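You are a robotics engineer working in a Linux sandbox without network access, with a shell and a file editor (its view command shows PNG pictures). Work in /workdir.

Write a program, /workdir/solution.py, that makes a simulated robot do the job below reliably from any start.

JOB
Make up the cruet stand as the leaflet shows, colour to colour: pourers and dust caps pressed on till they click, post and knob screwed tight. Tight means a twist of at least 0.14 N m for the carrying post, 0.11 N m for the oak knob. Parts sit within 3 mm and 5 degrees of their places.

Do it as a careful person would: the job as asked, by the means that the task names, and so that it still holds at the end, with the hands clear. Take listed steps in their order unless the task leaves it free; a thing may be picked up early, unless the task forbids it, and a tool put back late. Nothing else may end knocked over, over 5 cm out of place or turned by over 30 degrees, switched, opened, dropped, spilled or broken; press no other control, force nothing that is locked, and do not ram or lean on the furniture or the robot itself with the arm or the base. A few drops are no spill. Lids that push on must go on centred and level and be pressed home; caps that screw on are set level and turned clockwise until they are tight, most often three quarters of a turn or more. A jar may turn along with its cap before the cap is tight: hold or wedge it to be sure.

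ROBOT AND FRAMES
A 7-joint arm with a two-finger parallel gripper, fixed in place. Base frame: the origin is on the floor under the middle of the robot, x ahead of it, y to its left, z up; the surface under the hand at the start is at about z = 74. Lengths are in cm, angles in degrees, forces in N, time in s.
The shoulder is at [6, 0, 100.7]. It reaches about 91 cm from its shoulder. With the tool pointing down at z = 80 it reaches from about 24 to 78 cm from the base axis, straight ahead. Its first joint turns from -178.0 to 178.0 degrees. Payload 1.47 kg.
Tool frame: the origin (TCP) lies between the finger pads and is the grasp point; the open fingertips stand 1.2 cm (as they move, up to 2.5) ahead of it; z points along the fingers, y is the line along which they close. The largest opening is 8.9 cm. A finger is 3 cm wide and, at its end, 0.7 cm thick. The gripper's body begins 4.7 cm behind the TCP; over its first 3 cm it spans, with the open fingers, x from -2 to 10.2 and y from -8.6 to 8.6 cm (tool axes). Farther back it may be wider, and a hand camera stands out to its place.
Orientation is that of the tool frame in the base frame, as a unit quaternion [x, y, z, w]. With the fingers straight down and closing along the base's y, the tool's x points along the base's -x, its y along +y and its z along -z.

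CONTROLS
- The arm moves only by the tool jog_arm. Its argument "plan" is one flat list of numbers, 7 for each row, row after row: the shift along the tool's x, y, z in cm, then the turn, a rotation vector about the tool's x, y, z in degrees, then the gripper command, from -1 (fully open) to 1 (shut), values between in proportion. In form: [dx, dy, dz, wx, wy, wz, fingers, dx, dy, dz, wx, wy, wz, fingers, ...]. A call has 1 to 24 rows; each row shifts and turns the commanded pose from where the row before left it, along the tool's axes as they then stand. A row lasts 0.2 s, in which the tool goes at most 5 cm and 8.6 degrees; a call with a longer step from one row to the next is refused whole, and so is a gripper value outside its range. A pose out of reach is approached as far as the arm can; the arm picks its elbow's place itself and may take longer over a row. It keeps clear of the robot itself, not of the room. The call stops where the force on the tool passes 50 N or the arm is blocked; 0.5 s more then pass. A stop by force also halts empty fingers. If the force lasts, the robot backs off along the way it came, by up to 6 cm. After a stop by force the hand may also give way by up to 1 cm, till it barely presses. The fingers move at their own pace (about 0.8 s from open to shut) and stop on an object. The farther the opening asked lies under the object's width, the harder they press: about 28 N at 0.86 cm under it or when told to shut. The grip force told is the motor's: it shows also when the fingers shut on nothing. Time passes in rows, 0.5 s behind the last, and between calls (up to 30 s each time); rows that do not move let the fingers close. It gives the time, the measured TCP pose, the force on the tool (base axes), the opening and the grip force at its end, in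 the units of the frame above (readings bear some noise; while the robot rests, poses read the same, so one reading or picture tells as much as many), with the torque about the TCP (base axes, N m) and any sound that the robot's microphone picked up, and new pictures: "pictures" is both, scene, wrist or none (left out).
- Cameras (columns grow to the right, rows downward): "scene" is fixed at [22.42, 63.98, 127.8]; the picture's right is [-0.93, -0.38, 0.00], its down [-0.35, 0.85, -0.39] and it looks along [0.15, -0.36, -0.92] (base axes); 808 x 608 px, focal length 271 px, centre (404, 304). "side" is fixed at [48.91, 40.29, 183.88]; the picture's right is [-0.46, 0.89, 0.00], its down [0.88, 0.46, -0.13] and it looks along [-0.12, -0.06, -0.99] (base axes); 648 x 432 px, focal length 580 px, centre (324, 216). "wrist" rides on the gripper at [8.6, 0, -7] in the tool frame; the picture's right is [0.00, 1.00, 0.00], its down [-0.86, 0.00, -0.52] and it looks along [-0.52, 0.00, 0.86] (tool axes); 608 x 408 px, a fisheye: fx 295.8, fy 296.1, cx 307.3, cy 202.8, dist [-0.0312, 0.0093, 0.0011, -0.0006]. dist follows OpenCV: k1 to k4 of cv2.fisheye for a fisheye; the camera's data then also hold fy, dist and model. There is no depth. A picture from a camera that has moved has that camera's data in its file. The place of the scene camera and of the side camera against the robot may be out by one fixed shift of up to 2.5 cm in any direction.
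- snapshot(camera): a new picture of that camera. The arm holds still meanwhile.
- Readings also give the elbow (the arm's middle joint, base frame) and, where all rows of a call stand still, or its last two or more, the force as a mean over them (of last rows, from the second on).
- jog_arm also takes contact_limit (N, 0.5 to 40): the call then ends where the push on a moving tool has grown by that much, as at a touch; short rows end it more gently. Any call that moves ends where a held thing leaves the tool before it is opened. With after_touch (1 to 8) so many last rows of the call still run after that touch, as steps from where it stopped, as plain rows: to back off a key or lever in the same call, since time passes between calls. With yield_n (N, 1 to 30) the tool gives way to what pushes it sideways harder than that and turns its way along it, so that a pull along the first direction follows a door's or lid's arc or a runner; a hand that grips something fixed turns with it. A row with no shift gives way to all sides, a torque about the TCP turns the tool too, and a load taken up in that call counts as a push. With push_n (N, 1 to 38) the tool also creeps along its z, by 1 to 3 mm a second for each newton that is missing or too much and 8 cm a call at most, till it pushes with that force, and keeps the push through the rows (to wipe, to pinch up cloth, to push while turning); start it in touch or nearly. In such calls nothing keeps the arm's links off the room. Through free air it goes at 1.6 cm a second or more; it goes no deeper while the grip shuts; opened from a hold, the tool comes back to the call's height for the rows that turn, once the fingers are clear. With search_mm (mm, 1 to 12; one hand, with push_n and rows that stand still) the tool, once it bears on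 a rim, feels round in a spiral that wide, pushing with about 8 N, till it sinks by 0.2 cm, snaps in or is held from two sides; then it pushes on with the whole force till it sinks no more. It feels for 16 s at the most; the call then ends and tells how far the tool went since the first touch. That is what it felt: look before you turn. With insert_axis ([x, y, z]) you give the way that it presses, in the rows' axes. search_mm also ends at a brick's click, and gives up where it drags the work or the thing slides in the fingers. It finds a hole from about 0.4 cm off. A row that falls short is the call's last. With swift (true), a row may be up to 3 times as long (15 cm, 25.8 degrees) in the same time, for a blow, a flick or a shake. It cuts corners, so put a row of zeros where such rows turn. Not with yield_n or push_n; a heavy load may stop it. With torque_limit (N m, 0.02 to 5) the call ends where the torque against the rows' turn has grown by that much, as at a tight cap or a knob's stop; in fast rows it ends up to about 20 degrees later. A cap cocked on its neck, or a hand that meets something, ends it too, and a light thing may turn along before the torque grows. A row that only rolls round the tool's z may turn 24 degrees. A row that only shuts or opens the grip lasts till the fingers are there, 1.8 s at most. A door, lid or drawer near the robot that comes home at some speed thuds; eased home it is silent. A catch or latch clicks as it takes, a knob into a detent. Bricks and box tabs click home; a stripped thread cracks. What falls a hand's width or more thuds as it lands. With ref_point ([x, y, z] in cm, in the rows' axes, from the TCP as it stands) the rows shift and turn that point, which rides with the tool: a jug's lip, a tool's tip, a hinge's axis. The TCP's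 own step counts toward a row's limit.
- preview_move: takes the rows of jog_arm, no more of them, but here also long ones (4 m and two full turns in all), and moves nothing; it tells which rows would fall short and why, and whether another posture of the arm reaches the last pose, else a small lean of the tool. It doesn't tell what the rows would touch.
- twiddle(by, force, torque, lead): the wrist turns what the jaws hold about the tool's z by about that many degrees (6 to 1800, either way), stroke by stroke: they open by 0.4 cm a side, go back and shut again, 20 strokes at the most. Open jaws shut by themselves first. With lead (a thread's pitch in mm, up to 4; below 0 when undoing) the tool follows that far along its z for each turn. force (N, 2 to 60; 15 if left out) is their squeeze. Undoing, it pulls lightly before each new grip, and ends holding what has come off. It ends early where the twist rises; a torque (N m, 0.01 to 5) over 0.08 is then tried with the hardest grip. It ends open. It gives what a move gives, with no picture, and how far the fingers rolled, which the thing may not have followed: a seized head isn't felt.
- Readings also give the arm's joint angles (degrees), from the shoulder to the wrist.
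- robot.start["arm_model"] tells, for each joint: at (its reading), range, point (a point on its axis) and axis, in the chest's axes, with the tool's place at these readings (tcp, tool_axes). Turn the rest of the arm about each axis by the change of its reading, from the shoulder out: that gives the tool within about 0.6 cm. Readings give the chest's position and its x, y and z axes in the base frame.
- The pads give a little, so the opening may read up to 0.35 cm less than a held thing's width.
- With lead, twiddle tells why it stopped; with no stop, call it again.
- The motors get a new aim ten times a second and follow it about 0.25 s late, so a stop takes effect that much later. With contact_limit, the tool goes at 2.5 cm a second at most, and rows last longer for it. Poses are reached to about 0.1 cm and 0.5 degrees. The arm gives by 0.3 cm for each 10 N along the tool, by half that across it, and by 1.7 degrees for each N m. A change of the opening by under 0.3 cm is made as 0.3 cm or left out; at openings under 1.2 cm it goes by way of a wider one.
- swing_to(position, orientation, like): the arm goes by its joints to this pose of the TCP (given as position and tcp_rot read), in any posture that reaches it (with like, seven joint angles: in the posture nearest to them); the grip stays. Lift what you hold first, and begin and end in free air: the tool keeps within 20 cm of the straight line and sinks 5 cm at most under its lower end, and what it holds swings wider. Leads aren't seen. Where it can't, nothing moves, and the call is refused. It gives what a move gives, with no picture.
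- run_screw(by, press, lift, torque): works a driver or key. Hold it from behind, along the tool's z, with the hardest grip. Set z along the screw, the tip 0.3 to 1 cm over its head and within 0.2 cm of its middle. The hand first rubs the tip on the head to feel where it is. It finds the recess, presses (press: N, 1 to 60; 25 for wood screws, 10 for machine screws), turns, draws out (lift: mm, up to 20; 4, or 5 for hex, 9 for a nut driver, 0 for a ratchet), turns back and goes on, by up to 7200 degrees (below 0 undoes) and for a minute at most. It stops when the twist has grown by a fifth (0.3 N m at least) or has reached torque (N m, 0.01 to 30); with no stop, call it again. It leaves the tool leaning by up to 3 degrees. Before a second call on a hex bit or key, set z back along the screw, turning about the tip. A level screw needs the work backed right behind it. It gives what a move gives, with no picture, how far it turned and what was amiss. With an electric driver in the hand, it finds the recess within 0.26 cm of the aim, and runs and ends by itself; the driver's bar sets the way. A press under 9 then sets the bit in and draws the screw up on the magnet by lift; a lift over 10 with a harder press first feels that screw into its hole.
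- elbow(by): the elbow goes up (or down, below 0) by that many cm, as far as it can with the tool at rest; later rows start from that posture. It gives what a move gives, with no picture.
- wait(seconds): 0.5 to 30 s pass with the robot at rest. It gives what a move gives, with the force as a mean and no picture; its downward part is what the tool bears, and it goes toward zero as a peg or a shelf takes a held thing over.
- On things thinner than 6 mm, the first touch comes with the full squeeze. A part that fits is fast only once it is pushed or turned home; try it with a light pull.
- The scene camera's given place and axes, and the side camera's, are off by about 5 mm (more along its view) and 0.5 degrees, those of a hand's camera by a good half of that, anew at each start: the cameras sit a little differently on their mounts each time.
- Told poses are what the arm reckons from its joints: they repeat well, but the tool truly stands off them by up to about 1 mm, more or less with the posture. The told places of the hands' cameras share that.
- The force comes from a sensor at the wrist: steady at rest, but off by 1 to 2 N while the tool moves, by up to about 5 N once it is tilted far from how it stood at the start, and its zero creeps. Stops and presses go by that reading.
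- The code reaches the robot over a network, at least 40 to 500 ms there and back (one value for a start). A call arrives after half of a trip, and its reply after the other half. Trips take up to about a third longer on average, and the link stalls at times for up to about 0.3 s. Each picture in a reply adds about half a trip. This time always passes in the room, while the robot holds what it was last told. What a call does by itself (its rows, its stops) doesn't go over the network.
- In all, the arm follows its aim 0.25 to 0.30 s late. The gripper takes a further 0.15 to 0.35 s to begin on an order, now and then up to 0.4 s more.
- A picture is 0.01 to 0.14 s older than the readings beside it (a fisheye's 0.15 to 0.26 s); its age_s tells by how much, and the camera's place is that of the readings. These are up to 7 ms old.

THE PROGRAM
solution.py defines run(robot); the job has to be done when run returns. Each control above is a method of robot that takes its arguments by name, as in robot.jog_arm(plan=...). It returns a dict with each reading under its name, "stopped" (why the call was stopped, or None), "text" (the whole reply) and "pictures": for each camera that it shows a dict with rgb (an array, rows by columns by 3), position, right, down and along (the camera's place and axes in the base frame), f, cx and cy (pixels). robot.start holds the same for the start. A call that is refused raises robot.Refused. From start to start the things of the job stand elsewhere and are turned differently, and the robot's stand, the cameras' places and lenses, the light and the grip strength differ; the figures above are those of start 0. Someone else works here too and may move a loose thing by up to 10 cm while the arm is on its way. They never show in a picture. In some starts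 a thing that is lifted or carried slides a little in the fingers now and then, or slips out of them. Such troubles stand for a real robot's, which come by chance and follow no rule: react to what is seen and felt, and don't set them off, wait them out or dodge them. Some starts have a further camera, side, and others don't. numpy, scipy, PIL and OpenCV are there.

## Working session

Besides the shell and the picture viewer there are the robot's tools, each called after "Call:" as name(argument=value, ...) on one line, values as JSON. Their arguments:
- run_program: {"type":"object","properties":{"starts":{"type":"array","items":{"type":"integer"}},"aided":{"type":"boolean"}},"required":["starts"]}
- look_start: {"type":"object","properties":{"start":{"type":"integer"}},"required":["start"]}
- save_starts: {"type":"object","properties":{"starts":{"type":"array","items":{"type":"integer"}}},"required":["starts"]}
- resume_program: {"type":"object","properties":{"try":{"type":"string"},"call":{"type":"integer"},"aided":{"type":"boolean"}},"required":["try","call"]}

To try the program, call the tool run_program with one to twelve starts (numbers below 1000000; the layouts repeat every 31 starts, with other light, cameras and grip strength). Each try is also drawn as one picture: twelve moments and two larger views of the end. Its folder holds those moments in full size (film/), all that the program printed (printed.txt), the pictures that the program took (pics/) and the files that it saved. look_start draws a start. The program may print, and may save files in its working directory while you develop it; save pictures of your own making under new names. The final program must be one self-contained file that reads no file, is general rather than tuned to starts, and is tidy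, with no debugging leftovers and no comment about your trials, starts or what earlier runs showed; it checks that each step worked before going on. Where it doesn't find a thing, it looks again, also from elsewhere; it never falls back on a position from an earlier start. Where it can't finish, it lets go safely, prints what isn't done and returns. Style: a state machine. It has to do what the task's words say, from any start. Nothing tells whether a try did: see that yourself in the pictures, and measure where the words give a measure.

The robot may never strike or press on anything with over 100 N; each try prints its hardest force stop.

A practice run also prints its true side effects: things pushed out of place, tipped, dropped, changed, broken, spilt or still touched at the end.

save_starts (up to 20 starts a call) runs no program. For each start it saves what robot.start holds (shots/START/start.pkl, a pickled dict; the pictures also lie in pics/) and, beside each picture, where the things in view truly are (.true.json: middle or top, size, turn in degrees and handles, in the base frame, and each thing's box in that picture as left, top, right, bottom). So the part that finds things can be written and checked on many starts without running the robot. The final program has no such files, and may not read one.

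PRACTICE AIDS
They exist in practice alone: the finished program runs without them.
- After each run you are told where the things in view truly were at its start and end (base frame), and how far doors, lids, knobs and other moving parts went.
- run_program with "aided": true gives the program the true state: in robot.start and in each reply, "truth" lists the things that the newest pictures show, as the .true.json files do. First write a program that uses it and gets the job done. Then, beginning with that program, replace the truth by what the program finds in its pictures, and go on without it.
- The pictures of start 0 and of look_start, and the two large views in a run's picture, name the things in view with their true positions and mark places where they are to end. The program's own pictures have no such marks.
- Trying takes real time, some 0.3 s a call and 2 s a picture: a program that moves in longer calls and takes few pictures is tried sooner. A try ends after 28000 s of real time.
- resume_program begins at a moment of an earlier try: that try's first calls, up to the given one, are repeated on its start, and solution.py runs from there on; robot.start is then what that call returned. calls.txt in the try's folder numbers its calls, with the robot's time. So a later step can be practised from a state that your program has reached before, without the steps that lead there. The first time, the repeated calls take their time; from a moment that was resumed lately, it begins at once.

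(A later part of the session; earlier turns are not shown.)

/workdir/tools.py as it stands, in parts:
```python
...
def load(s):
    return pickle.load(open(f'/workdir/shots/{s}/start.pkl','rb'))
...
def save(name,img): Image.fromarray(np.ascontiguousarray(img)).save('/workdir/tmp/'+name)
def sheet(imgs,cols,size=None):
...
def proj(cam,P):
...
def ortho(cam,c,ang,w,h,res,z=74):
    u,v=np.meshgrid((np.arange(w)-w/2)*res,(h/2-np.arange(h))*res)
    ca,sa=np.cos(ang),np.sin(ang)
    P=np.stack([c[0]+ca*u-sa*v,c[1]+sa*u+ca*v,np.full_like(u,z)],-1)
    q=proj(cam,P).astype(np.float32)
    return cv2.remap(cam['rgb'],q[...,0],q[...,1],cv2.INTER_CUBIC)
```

```bash
cd /workdir; ls runs/003_start0 runs/003_start0/pics | head -90 | tr '\n' ' '; cut -c1-260 runs/003_start0/printed.txt; head -5 runs/003_start0/calls.txt | cut -c1-300
```

```text
runs/003_start0: calls.txt film film.png pics printed.txt solution.py  runs/003_start0/pics: 000_scene.json 000_scene.png 000_side.json 000_side.png 000_wrist.json 000_wrist.png 001_scene.json 001_scene.png 001_wrist.json 001_wrist.png 002_scene.json 002_scene.png 002_wrist.json 002_wrist.png 003_wrist.json 003_wrist.png 004_side.json 004_side.png 005_wrist.json 005_wrist.png 009_wrist.json 009_wrist.png 010_wrist.json 010_wrist.png 014_wrist.json 014_wrist.png 016_wrist.json 016_wrist.png 020_wrist.json 020_wrist.png 021_wrist.json 021_wrist.png 024_wrist.json 024_wrist.png 025_wrist.json 025_wrist.png 026_wrist.json 026_wrist.png 028_wrist.json 028_wrist.png 030_scene.json 030_scene.png 030_wrist.json 030_wrist.png 031_wrist.json 031_wrist.png 032_scene.json 032_scene.png 032_wrist.json 032_wrist.png 035_scene.json 035_scene.png 035_wrist.json 035_wrist.png 036_wrist.json 036_wrist.png 037_wrist.json 037_wrist.png 038_wrist.json 038_wrist.png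 040_wrist.json 040_wrist.png dict_keys(['stopped', 'text', 'time', 'position', 'tcp_rot', 'ft_force', 'torque', 'width', 'gripper_force', 'joint angles', 'elbow', 'chest position', 'chest axes', 'truth', 'pictures', 'arm_model'])
move [ 35.4  41.6 105. ] err [-0.03  0.05  0.04] [-0.13  0.09  0.15] q [ 169.2  -18.8 -103.2   95.4  -18.5   80.8 -131.8] F [0.2, -0.4, 0.0] t 2.4 w 8.88
time: 2.4
position: [35.37, 41.65, 105.04]
tcp_rot: [-0.175, 0.985, -0.001, -0.001]
ft_force: [0.2, -0.4, 0.0]
torque: [0.07, 0.03, 0.01]
width: 8.88
gripper_force: 0.1
joint angles: [169.2, -18.8, -103.2, 95.4, -18.5, 80.8, -131.8]
elbow: [17.41, 2.99, 127.98]
joints allow a turn about the tool's z of: [310.0, -70.0]
chest position: [0.02, 0.0, 100.71]
chest axes: [[1.0, 0.0001, 0.0], [-0.0001, 1.0, 0.0], [0.0, 0.0, 1.0]]
dict_keys(['stopped', 'text', 'time', 'position', 'tcp_rot', 'ft_force', 'torque', 'width', 'gripper_force', 'joint angles', 'elbow', "joints allow a turn about the tool's z of", 'chest position', 'chest axes', 'truth', 'pictures'])
move [35.4 41.6 88. ] err [ 0.01  0.02 -0.06] [ 0.07  0.15 -0.23] q [ 172.2  -33.4 -108.9  113.5  -36.7   60.2 -139.6] F [0.3, 0.0, 0.3] t 4.8 w 8.88
taken dict_keys(['stopped', 'text', 'taken', 'truth', 'pictures'])
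move [35.4 41.6 82. ] err [ 0.02  0.   -0.04] [ 0.04 -0.11  0.24] q [ 175.5  -40.9 -113.6  115.5  -46.6   55.7 -134.2] F [-0.1, 0.0, -0.3] t 7.8 w 8.88
move [ 35.4  41.6 104. ] err [-0.06 -0.04  0.03] [ 0.29 -0.14 -0.12] q [ 164.4  -28.3  -92.7   97.   -28.6   82.1 -144.5] F [-0.3, 0.2, -0.5] t 10.0 w 8.88
move [ 49.1  18.5 104. ] err [ 0.01 -0.07  0.13] [ 0.    0.   -0.01] q [ 122.1  -38.1  -76.2  104.5  -36.9   86.9 -168.3] F [-0.1, 0.1, 0.0] t 12.2 w 8.88
move [49.1 18.5 80. ] err [-0.03  0.01 -0.04] [-0.19  0.18 -0.01] q [ 134.   -47.5 -105.   123.8  -57.5   58.  -157.7] F [0.6, 0.5, 0.0] t 14.3 w 8.88
move [49.1 18.5 76. ] err [ 0.03 -0.03  0.04] [-0.15  0.07 -0.01] q [ 137.7  -50.6 -111.1  123.6  -62.6   54.6 -155.2] F [0.3, 0.1, 0.1] t 15.7 w 8.88
move [49.1 18.5 90. ] err [-0.02 -0.03  0.05] [-0.1  -0.4  -0.01] q [ 125.   -43.   -89.2  120.4  -47.5   68.5 -162.5] F [0.5, -0.3, 0.1] t 17.7 w 8.88
move [39.9 13.2 90. ] err [-0.03  0.04 -0.07] [ 0.25 -0.03 -0.01] q [  98.   -48.1  -68.8  141.   -47.6   69.2 -160.7] F [-0.2, 0.1, -0.3] t 19.2 w 8.88
move [39.9 13.2 80. ] err [-0.05 -0.09  0.04] [ 0.14  0.29 -0.12] q [ 108.3  -44.1  -89.7  145.6  -59.1   53.8 -156.4] F [0.4, 0.0, 0.4] t 20.8 w 8.88
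move [39.9 13.2 76. ] err [0.05 0.09 0.03] [-0.29  0.14 -0.12] q [ 116.4  -43.7 -100.8  145.1  -65.6   48.5 -152.5] F [-0.4, 0.4, -0.1] t 22.2 w 8.88
move [ 39.9  13.2 104. ] err [-0.1  -0.09  0.05] [-0.03 -0.25  0.13] q [  95.9  -47.3  -52.2  124.7  -35.8   88.9 -164.8] F [-0.1, 0.2, 0.2] t 24.7 w 8.88
move [ 60.5  27.9 104. ] err [-0.05 -0.03 -0.05] [0.17 0.19 0.03] q [ 168.8  -49.2 -104.2   62.9  -47.6   97.6 -175.6] F [-0.3, 0.2, 0.0] t 27.1 w 8.88
move [60.5 27.9 88. ] err [0.08 0.03 0.09] [0.11 0.04 0.03] q [ 161.   -58.3 -106.8   83.5  -55.8   79.1 -168.7] F [0.1, 0.0, 0.5] t 28.8 w 8.88
move [55.5 22.9 82. ] err [ 0.    0.   -0.08] [-0.22 -0.19 -0.28] q [ 130.   -55.7 -105.5  124.6  -80.6   36.9 -152.1] F [0.0, 0.3, 0.4] t 31.0 w 8.88
move [ 55.5  22.9 104. ] err [ 0.   -0.03 -0.05] [ 0.34 -0.23  0.28] q [ 145.9  -43.3  -91.6   86.2  -43.2   91.2 -173.1] F [0.3, 0.9, 0.6] t 33.1 w 8.88
move [ 70.6  17.8 104. ] err [-7.07  2.35 -0.04] [-0.11 -0.04  0.03] q [ 164.6  -75.4  -61.3   61.6  -90.1  121.9 -175.1] F [-0.2, -0.1, 0.1] t 35.1 w 8.88
move [70.6 17.8 97. ] err [-6.91  2.15  6.69] [ 0.02  0.26 -0.33] q [ 165.5  -76.8  -59.1   61.   -92.7  123.4 -175.4] F [0.1, -0.2, 0.1] t 36.5 w 8.88
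move [64.6 11.8 97. ] err [0.02 0.01 0.03] [-0.18 -0.2   0.09] q [ 131.6 -100.4  -58.6  104.1  -96.5   97.9 -174.5] F [-0.2, 0.5, 0.2] t 38.6 w 8.88
move [64.6 11.8 84. ] err [-0.04  0.07  0.03] [-0.01  0.11 -0.05] q [ 121.   -95.3  -83.1  110.3  -95.1   73.5 -173.9] F [0.1, 0.1, 0.1] t 40.6 w 8.88
move [ 64.6  11.8 104. ] err [-0.06  0.01 -6.05] [ 5.54 -5.28 -0.2 ] q [ 144.   -89.1  -58.8   85.5  -92.   113.5 -175.7] F [-0.3, 0.0, 0.1] t 42.8 w 8.88
move [ 12.5  50.5 104. ] err [ 0.1   0.21 -0.11] [-0.19 -0.13 -0.36] q [ 137.9   12.4  -61.4   97.1   10.9   77.3 -175.1] F [-0.3, 0.5, 0.1] t 47.2 w 8.88
move [12.5 50.5 92. ] err [-0.05  0.03  0.09] [ 0.07 -0.09  0.3 ] q [ 123.3   13.5  -43.5  112.3   10.8   58.2 -175.3] F [-0.1, 0.1, -0.1] t 49.4 w 8.88
move [12.5 50.5 87. ] err [ 0.06  0.02 -0.05] [-0.1   0.35 -0.36] q [ 112.7   16.5  -32.1  115.9   11.7   50.8 -175.5] F [0.2, 0.6, -0.3] t 51.0 w 8.88
move [ 12.5  50.5 104. ] err [-0.1  -0.13  0.02] [ 0.2  -0.28  0.3 ] q [ 110.9    6.1  -29.8   98.6    2.9   75.8 -169.7] F [-0.1, -0.3, 0.1] t 53.2 w 8.88
move [ 31.5  60.  104. ] err [0.1  0.07 0.16] [ 0.19  0.13 -0.11] q [  55.    47.3   31.5   39.2  -22.6   97.4 -175.5] F [-0.3, 0.0, 1.2] t 55.1 w 8.88
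move [31.5 60.  85. ] err [-0.08 -0.16 -0.2 ] [-0.13  0.19 -0.11] q [  46.    46.8   31.6   74.8  -24.7   65.3 -170.1] F [-0.3, 0.3, 0.1] t 57.2 w 8.88
0 4.4 0.0 59.5
0.5 2.2 0.1 61.2
0.8 0.84 0.1 63.0
1 0.0 19.9 64.8
move [ 31.5  60.  104. ] err [-0.08  0.1  -0.12] [-0.09 -0.07  0.05] q [  54.6   47.1   32.5   40.3  -23.5   97.  -175. ] F [-0.3, -0.1, -0.8] t 67.0 w 0.0
every row is in reach
{'stopped': None, 'text': 'would fall short: row 1 (row 1: joint 7 at its end (1 is at the shoulder); short by 39.1 cm and 0.0 degrees; no clear posture reaches the last pose from here)', 'would fall short': 'row 1 (row 1: joint 7 at its end (1 is at the shoul
1 2.4 s jog_arm
2 4.8 s jog_arm
3 5.6 s snapshot
4 6.3 s snapshot
5 7.8 s jog_arm
```

View /workdir/runs/003_start0/film.png

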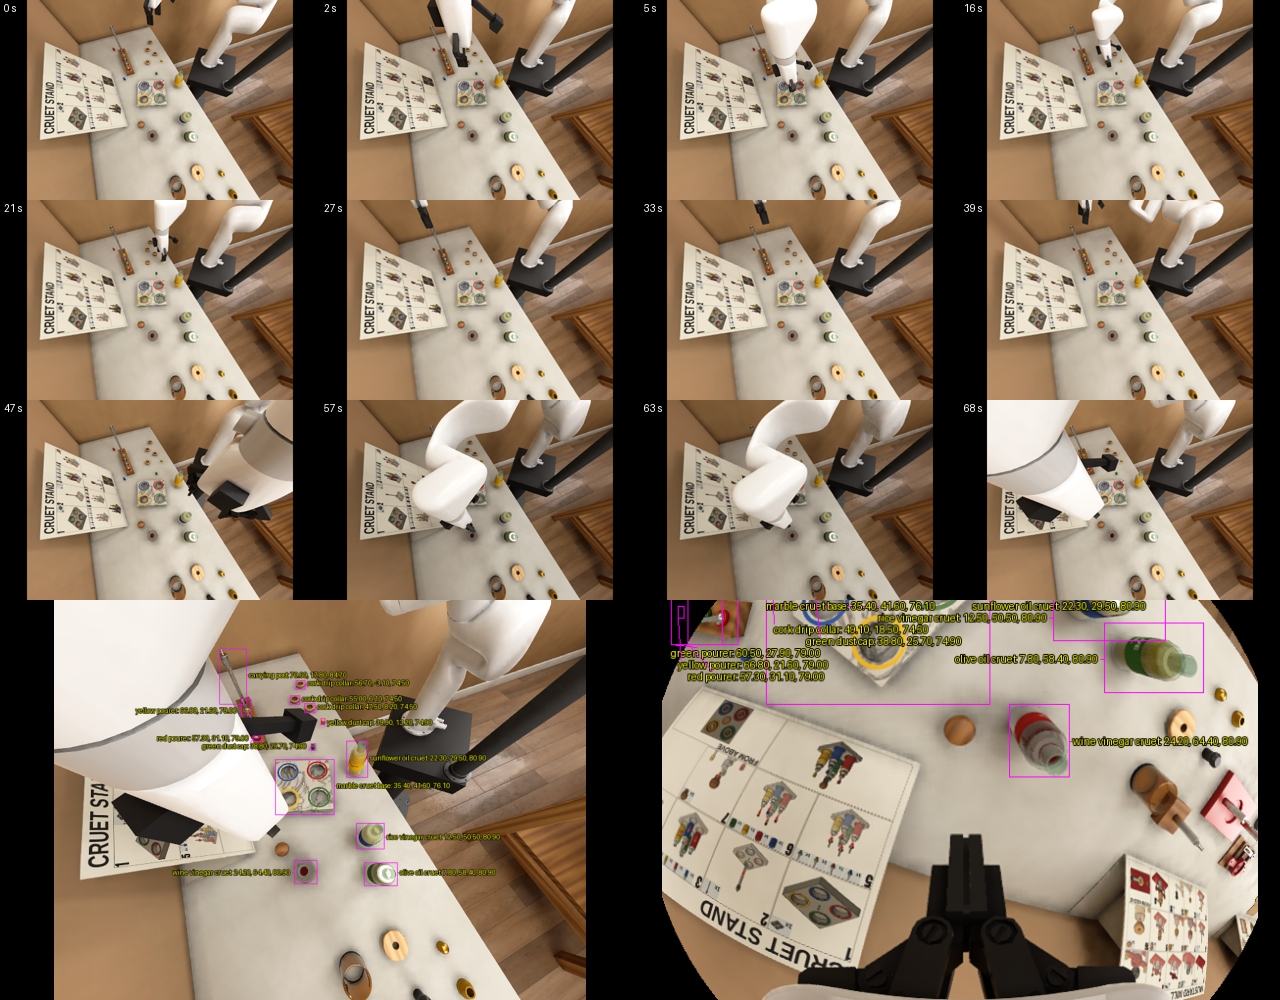

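```bash
cd /workdir; cat >> tools.py <<'E'
def pic(run,name):
    base=f'/workdir/runs/{run}/pics/{name}'
    c=json.load(open(base+'.json')); c['rgb']=np.array(Image.open(base+'.png').convert('RGB'))
    for k in ('position','right','down','along','dist'):
        if k in c: c[k]=np.array(c[k])
    return c
def label(im,t):
    im=im.copy(); cv2.putText(im,str(t),(5,20),0,0.6,(255,0,255),2); return im
E
python3 -c "
from tools import *
r='003_start0'
save('a.png',sheet([label(pic(r,n+'_wrist')['rgb'],n) for n in '001 002 005 009 010 014 016 020 021'.split()],3))
save('b.png',sheet([label(pic(r,n+'_wrist')['rgb'],n) for n in '024 026 028 030 031 032 035 036 040'.split()],3))
"
```

```text
(no output)
```

View /workdir/tmp/a.png

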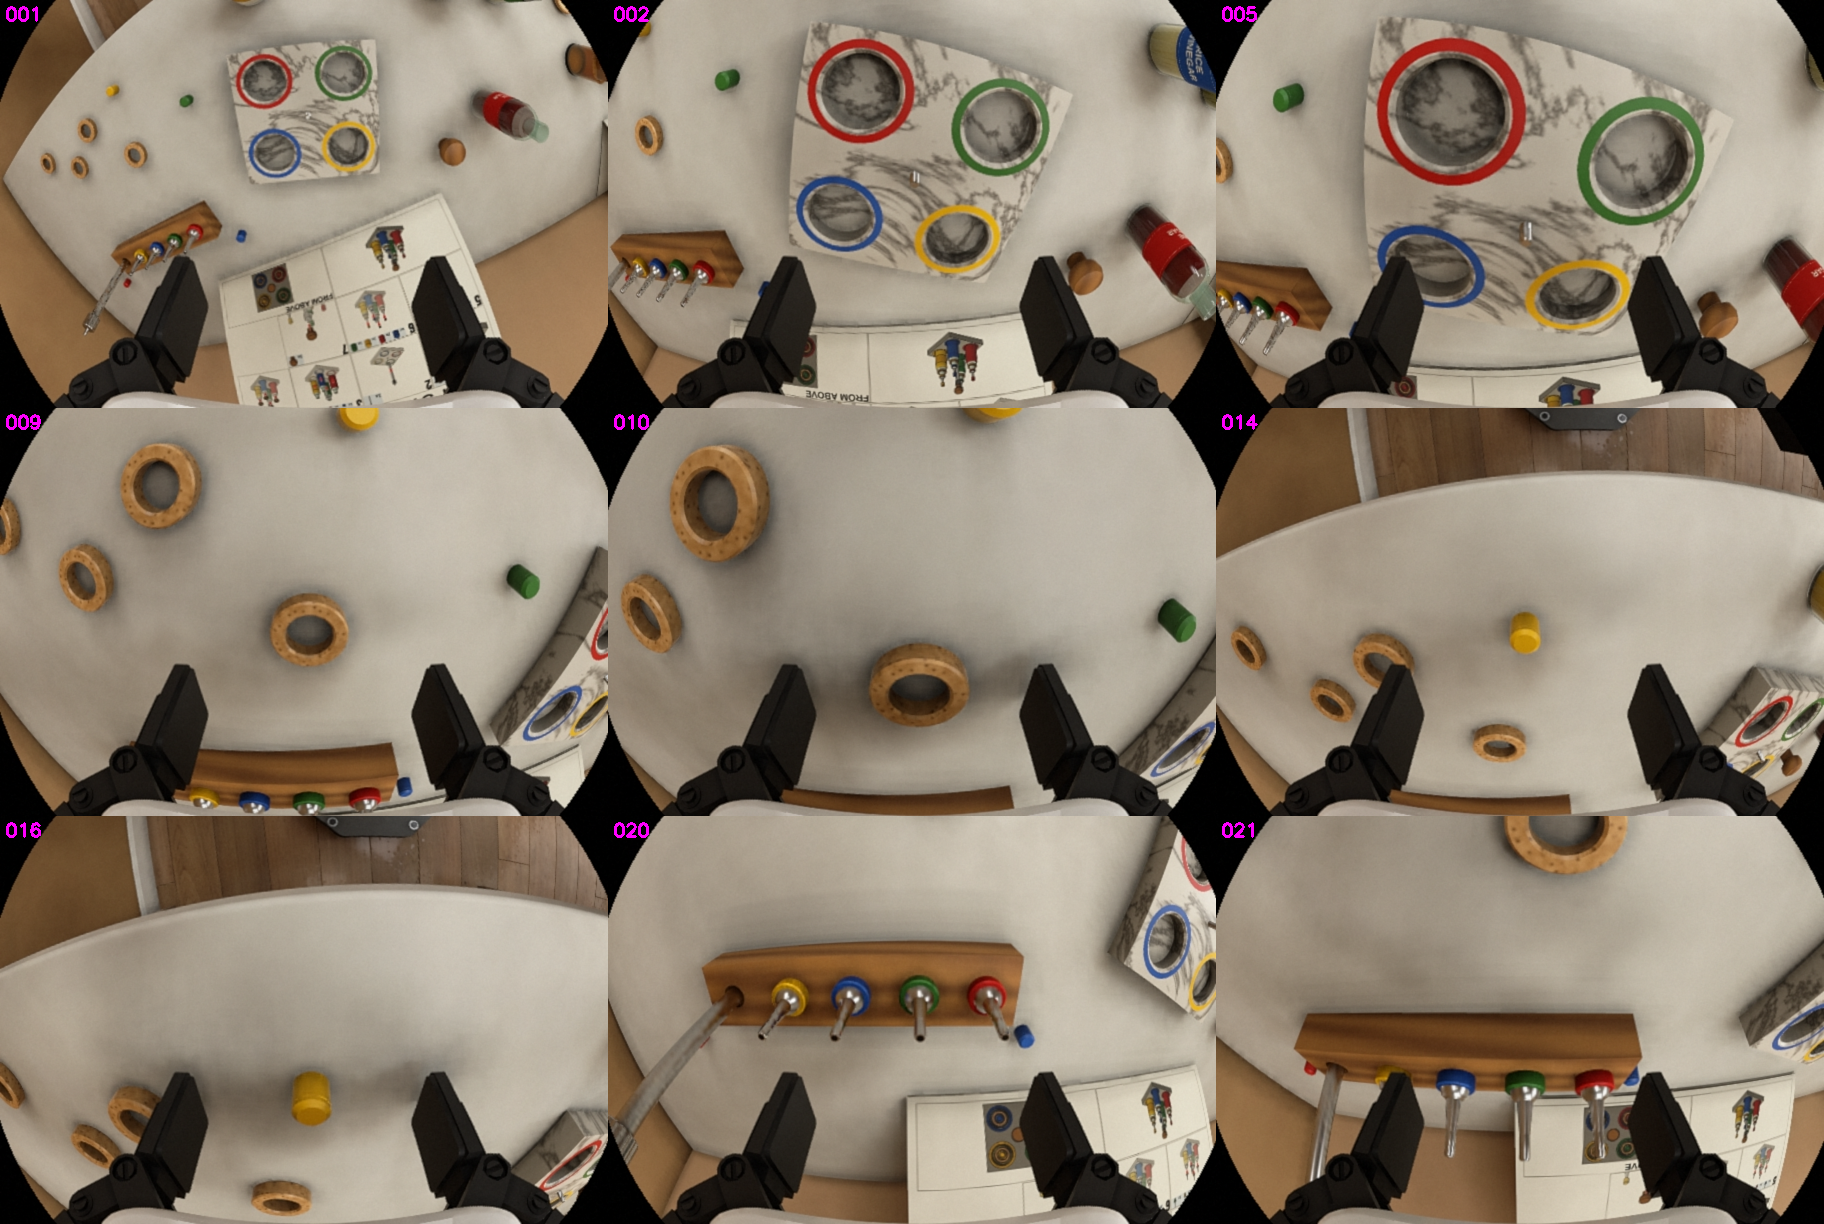

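View /workdir/tmp/b.png

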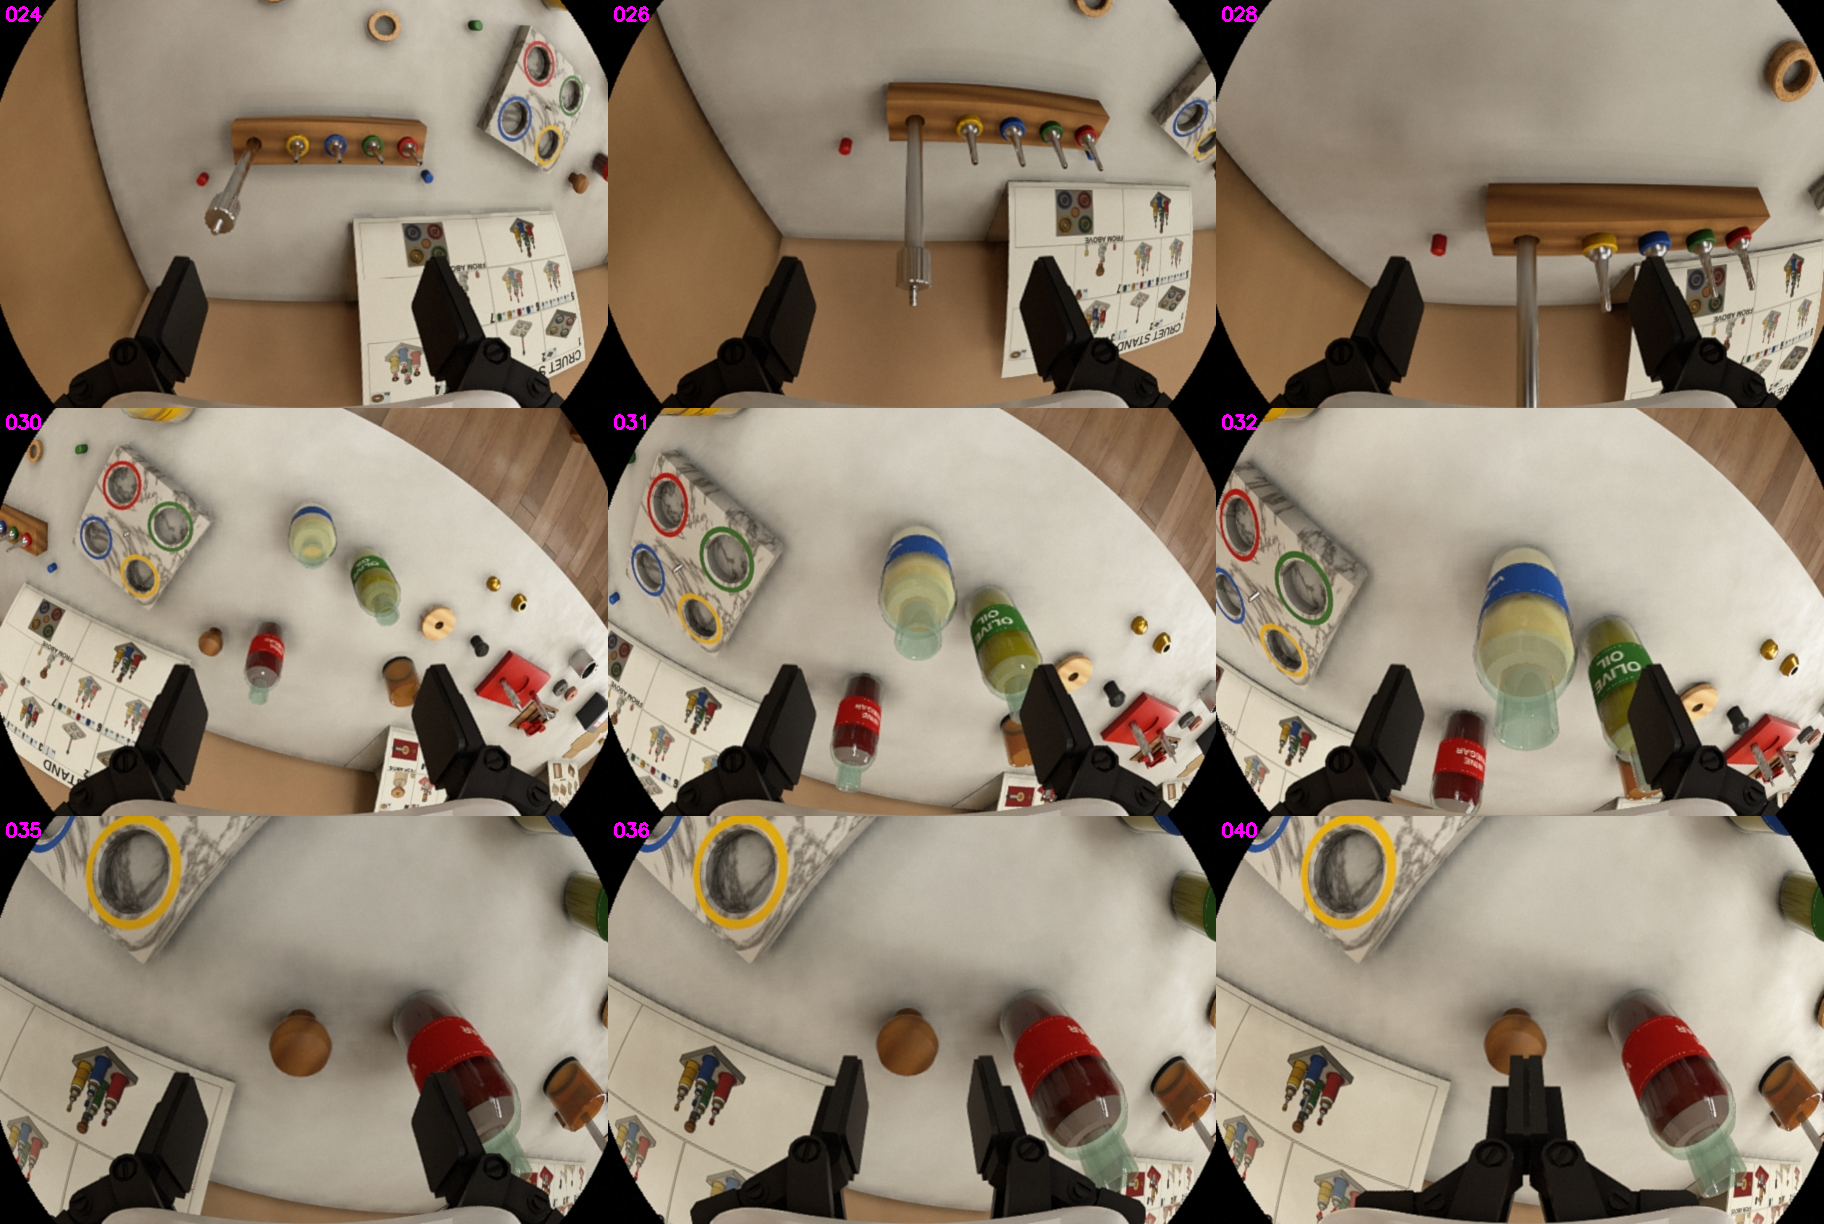

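```bash
cd /workdir; cat >> tools.py <<'E'
def elevation(cam,c,z0,z1,w,res,grid=1.0):
    """picture on the vertical plane through c that faces the camera, with a grid"""
    d=np.array(c[:2])-cam['position'][:2]; d/=np.linalg.norm(d); t=np.array([-d[1],d[0]])
    u,v=np.meshgrid(np.arange(-w,w,res),np.arange(z1,z0,-res))
    P=np.stack([c[0]-t[0]*u,c[1]-t[1]*u,v],-1)
    q=proj(cam,P).astype(np.float32)
    im=cv2.remap(cam['rgb'],q[...,0],q[...,1],cv2.INTER_CUBIC)
    for z in np.arange(np.ceil(z0),z1,grid):
        y=int((z1-z)/res); im[y,::4]=(255,0,255); cv2.putText(im,f'{z:.0f}',(2,y-2),0,0.45,(0,0,255),1)
    for x in np.arange(-np.floor(w),w,grid):
        xx=min(int((x+w)/res),im.shape[1]-1); im[::4,xx]=(255,0,255)
    return im
E
python3 -c "
from tools import *
r='003_start0'
ims=[elevation(pic(r,'021_wrist'),[60.5,27.9],73,85,3,0.015),
elevation(pic(r,'026_wrist'),[70.6,17.8],86,98,3,0.015),
elevation(pic(r,'032_wrist'),[24.2,64.4],72,90,4.5,0.0225),
elevation(pic(r,'005_wrist'),[31.5,60],72,84,3,0.015),
elevation(pic(r,'005_wrist'),[35.4,41.6],76,82,1.5,0.0075)]
save('a.png',sheet(ims,5))
c=pic(r,'002_wrist')
o=ortho(c,[35.4,41.6],np.radians(26),1000,1000,0.02,78.2)
for k in range(0,1000,50): o[k,::4]=(255,0,255); o[::4,k]=(255,0,255)
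save('b.png',o)
"
```

```text
Traceback (most recent call last):
  File "<string>", line 4, in <module>
    ims=[elevation(pic(r,'021_wrist'),[60.5,27.9],73,85,3,0.015),
         ~~~~~~~~~^^^^^^^^^^^^^^^^^^^^^^^^^^^^^^^^^^^^^^^^^^^^^^
  File "/workdir/tools.py", line 52, in elevation
    y=int((z1-z)/res); im[y,::4]=(255,0,255); cv2.putText(im,f'{z:.0f}',(2,y-2),0,0.45,(0,0,255),1)
                       ~~^^^^^^^
IndexError: index 800 is out of bounds for axis 0 with size 800
```

View /workdir/tmp/a.png

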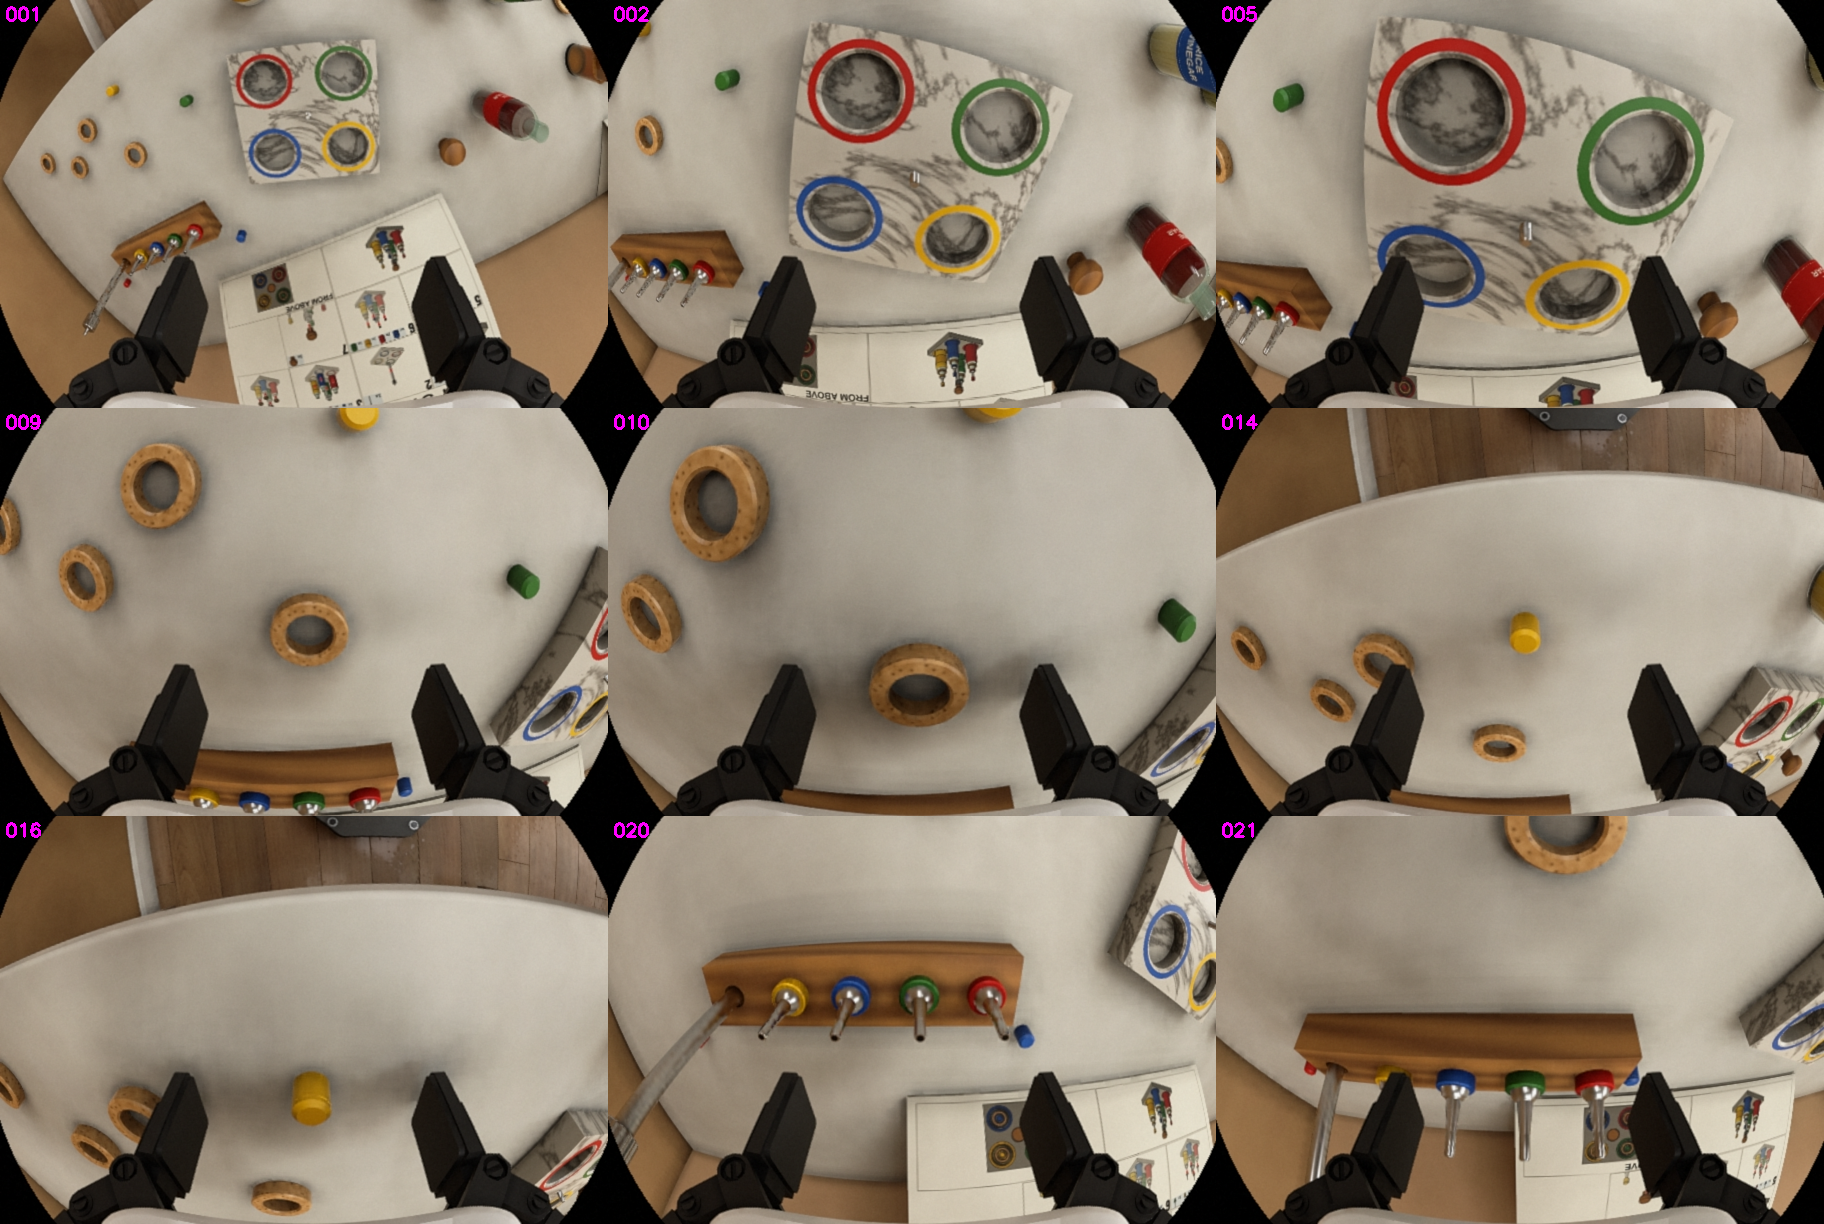

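View /workdir/tmp/b.png

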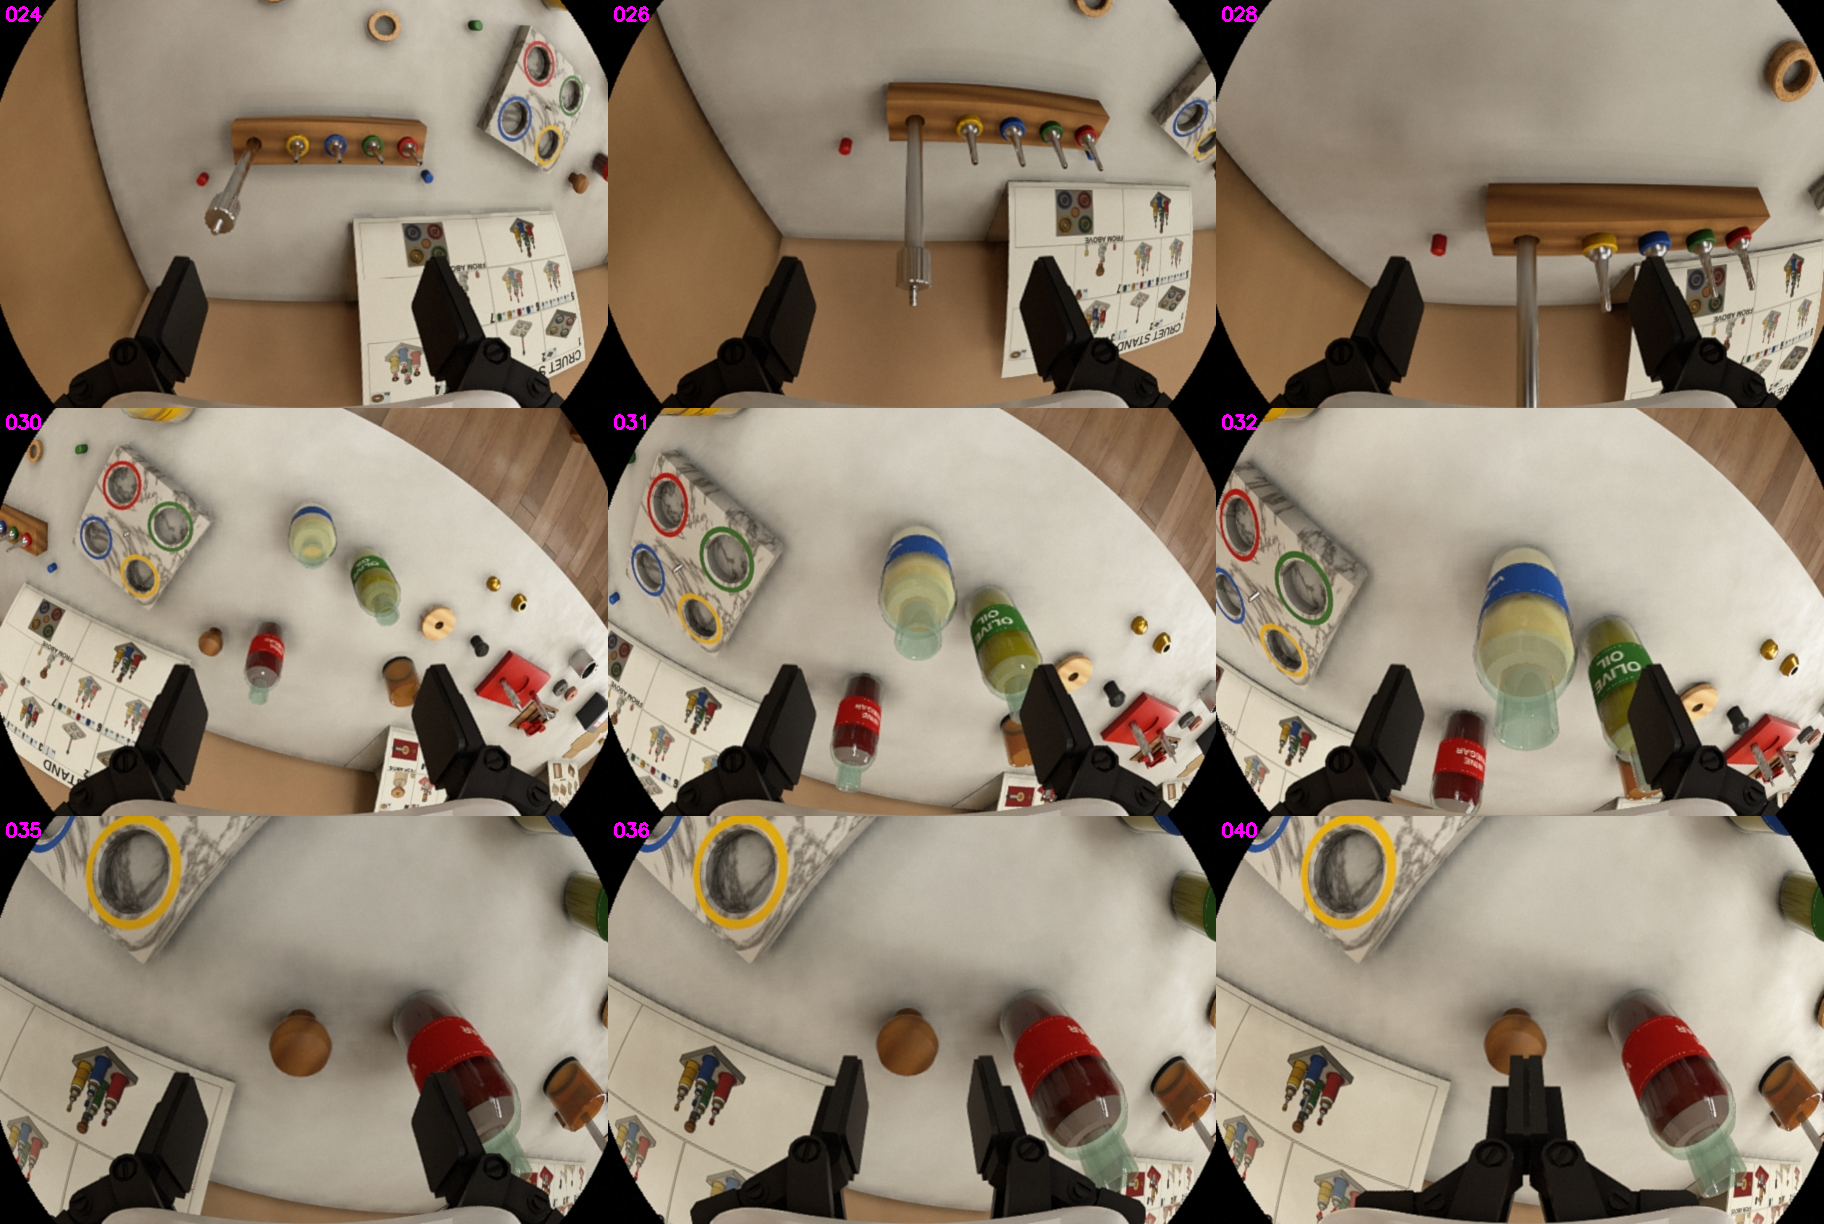

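```bash
cd /workdir; sed -i 's/y=int((z1-z)\/res); im/y=min(int((z1-z)\/res),im.shape[0]-1); im/' tools.py; rm tmp/*.png
python3 -c "
from tools import *
r='003_start0'
ims=[elevation(pic(r,'021_wrist'),[60.5,27.9],73,85,2.5,0.018),
elevation(pic(r,'026_wrist'),[70.6,17.8],86,98,2.5,0.018),
elevation(pic(r,'032_wrist'),[24.2,64.4],72,90,3.75,0.027),
elevation(pic(r,'005_wrist'),[31.5,60],72,84,2.5,0.018),
elevation(pic(r,'005_wrist'),[35.4,41.6],76,82,1.25,0.009)]
c=pic(r,'002_wrist')
o=ortho(c,[35.4,41.6],np.radians(26),667,667,0.03,78.2)
for k in np.arange(0,667,1/0.03): o[int(k),::4]=(255,0,255); o[::4,int(k)]=(255,0,255)
save('a.png',np.hstack([sheet(ims,5)[:667],o]))
"
```

```text
(no output)
```

View /workdir/tmp/a.png

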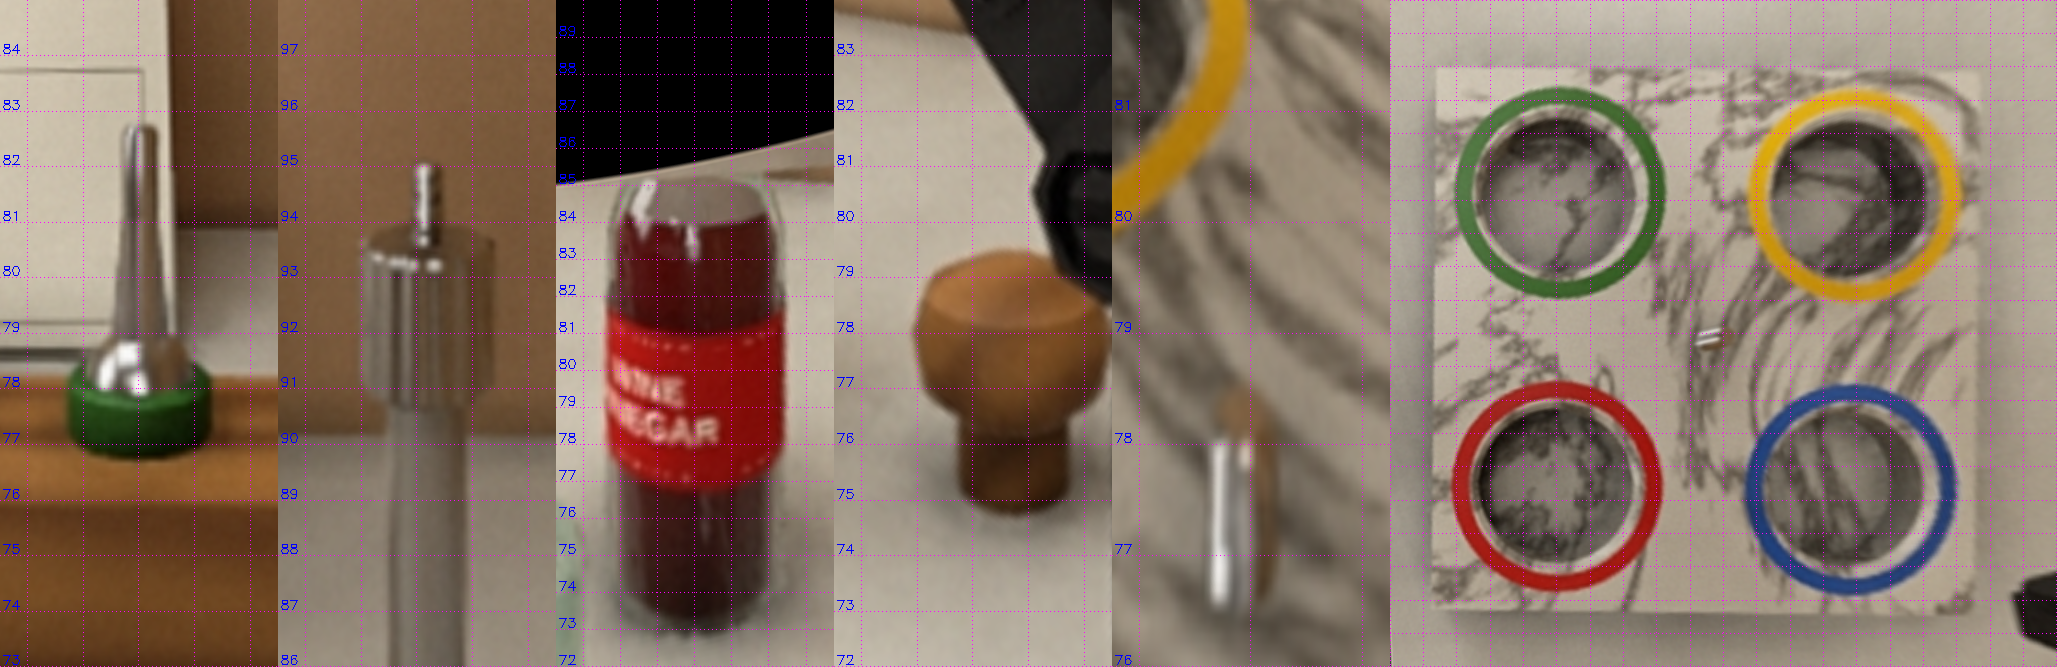

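```bash
cd /workdir; python3 -c "
from tools import *
save('a.png',sheet([label(load(i)['pictures']['wrist']['rgb'],i) for i in range(30)],5,(384,258)))
for i in range(31): print(i,load(i)['joint angles'],end='; ')
"
```

```text
0 [96.7, -38.9, -62.7, 122.5, -34.6, 79.9, -132.8]; 1 [101.2, 12.5, 0.3, 85.0, -0.1, 82.4, -78.4]; 2 [43.1, 0.9, 0.6, 97.7, 0.0, 81.4, -136.3]; 3 [65.3, -15.9, -31.2, 119.8, -8.5, 74.0, -142.5]; 4 [93.0, -32.5, -64.6, 113.2, -29.2, 83.1, -143.7]; 5 [59.2, 1.3, 3.3, 101.6, -0.1, 77.0, -117.4]; 6 [51.5, -13.1, -18.6, 118.8, -4.3, 73.6, -145.4]; 7 [-57.1, -30.3, -1.4, 130.6, -0.8, 79.8, 121.9]; 8 [70.7, -20.4, -37.0, 112.7, -12.2, 84.1, -143.2]; 9 [85.7, -6.1, 1.1, 117.7, 0.1, 68.3, -93.3]; 10 [89.6, -35.6, -60.4, 114.9, -30.5, 85.3, -142.6]; 11 [-48.6, -29.0, 8.0, 139.3, 4.1, 69.4, 137.0]; 12 [-97.0, -43.9, 58.8, 110.9, 36.5, 94.5, 136.3]; 13 [45.0, 2.1, 0.2, 104.3, 0.0, 73.6, -134.8]; 14 [66.1, -29.0, 0.0, 130.9, 0.0, 78.1, -113.9]; 15 [52.6, 0.9, 1.5, 103.2, 0.0, 75.9, -125.9]; 16 [-59.6, -24.9, 0.1, 120.4, 0.3, 84.6, 120.8]; 17 [107.1, -7.9, 1.2, 113.8, 0.2, 73.9, -71.8]; 18 [101.9, -21.9, 0.0, 128.9, 0.0, 73.1, -78.1]; 19 [-53.3, -30.8, -0.3, 123.9, -0.1, 86.8, 126.5]; 20 [86.6, -34.9, -62.4, 107.0, -30.5, 90.8, -151.3]; 21 [79.8, -11.6, 0.2, 112.7, 0.0, 78.9, -100.0]; 22 [58.2, -17.5, 1.1, 124.1, 0.2, 73.3, -120.9]; 23 [39.4, 2.2, 2.4, 107.9, -0.1, 69.9, -138.2]; 24 [70.3, -19.0, -37.2, 121.4, -11.7, 74.2, -141.9]; 25 [110.3, -6.4, 1.0, 120.0, 0.1, 66.4, -68.7]; 26 [85.6, 9.2, 0.5, 89.3, -0.1, 81.5, -93.8]; 27 [-28.7, -1.8, -0.3, 104.0, 0.0, 77.7, 150.9]; 28 [35.9, -7.8, -2.3, 116.4, -0.3, 71.4, -146.3]; 29 [-64.2, -15.7, -0.3, 118.3, 0.0, 77.4, 115.5]; 30 [-96.0, -49.3, 62.0, 118.7, 42.0, 89.9, 134.7]; 
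```

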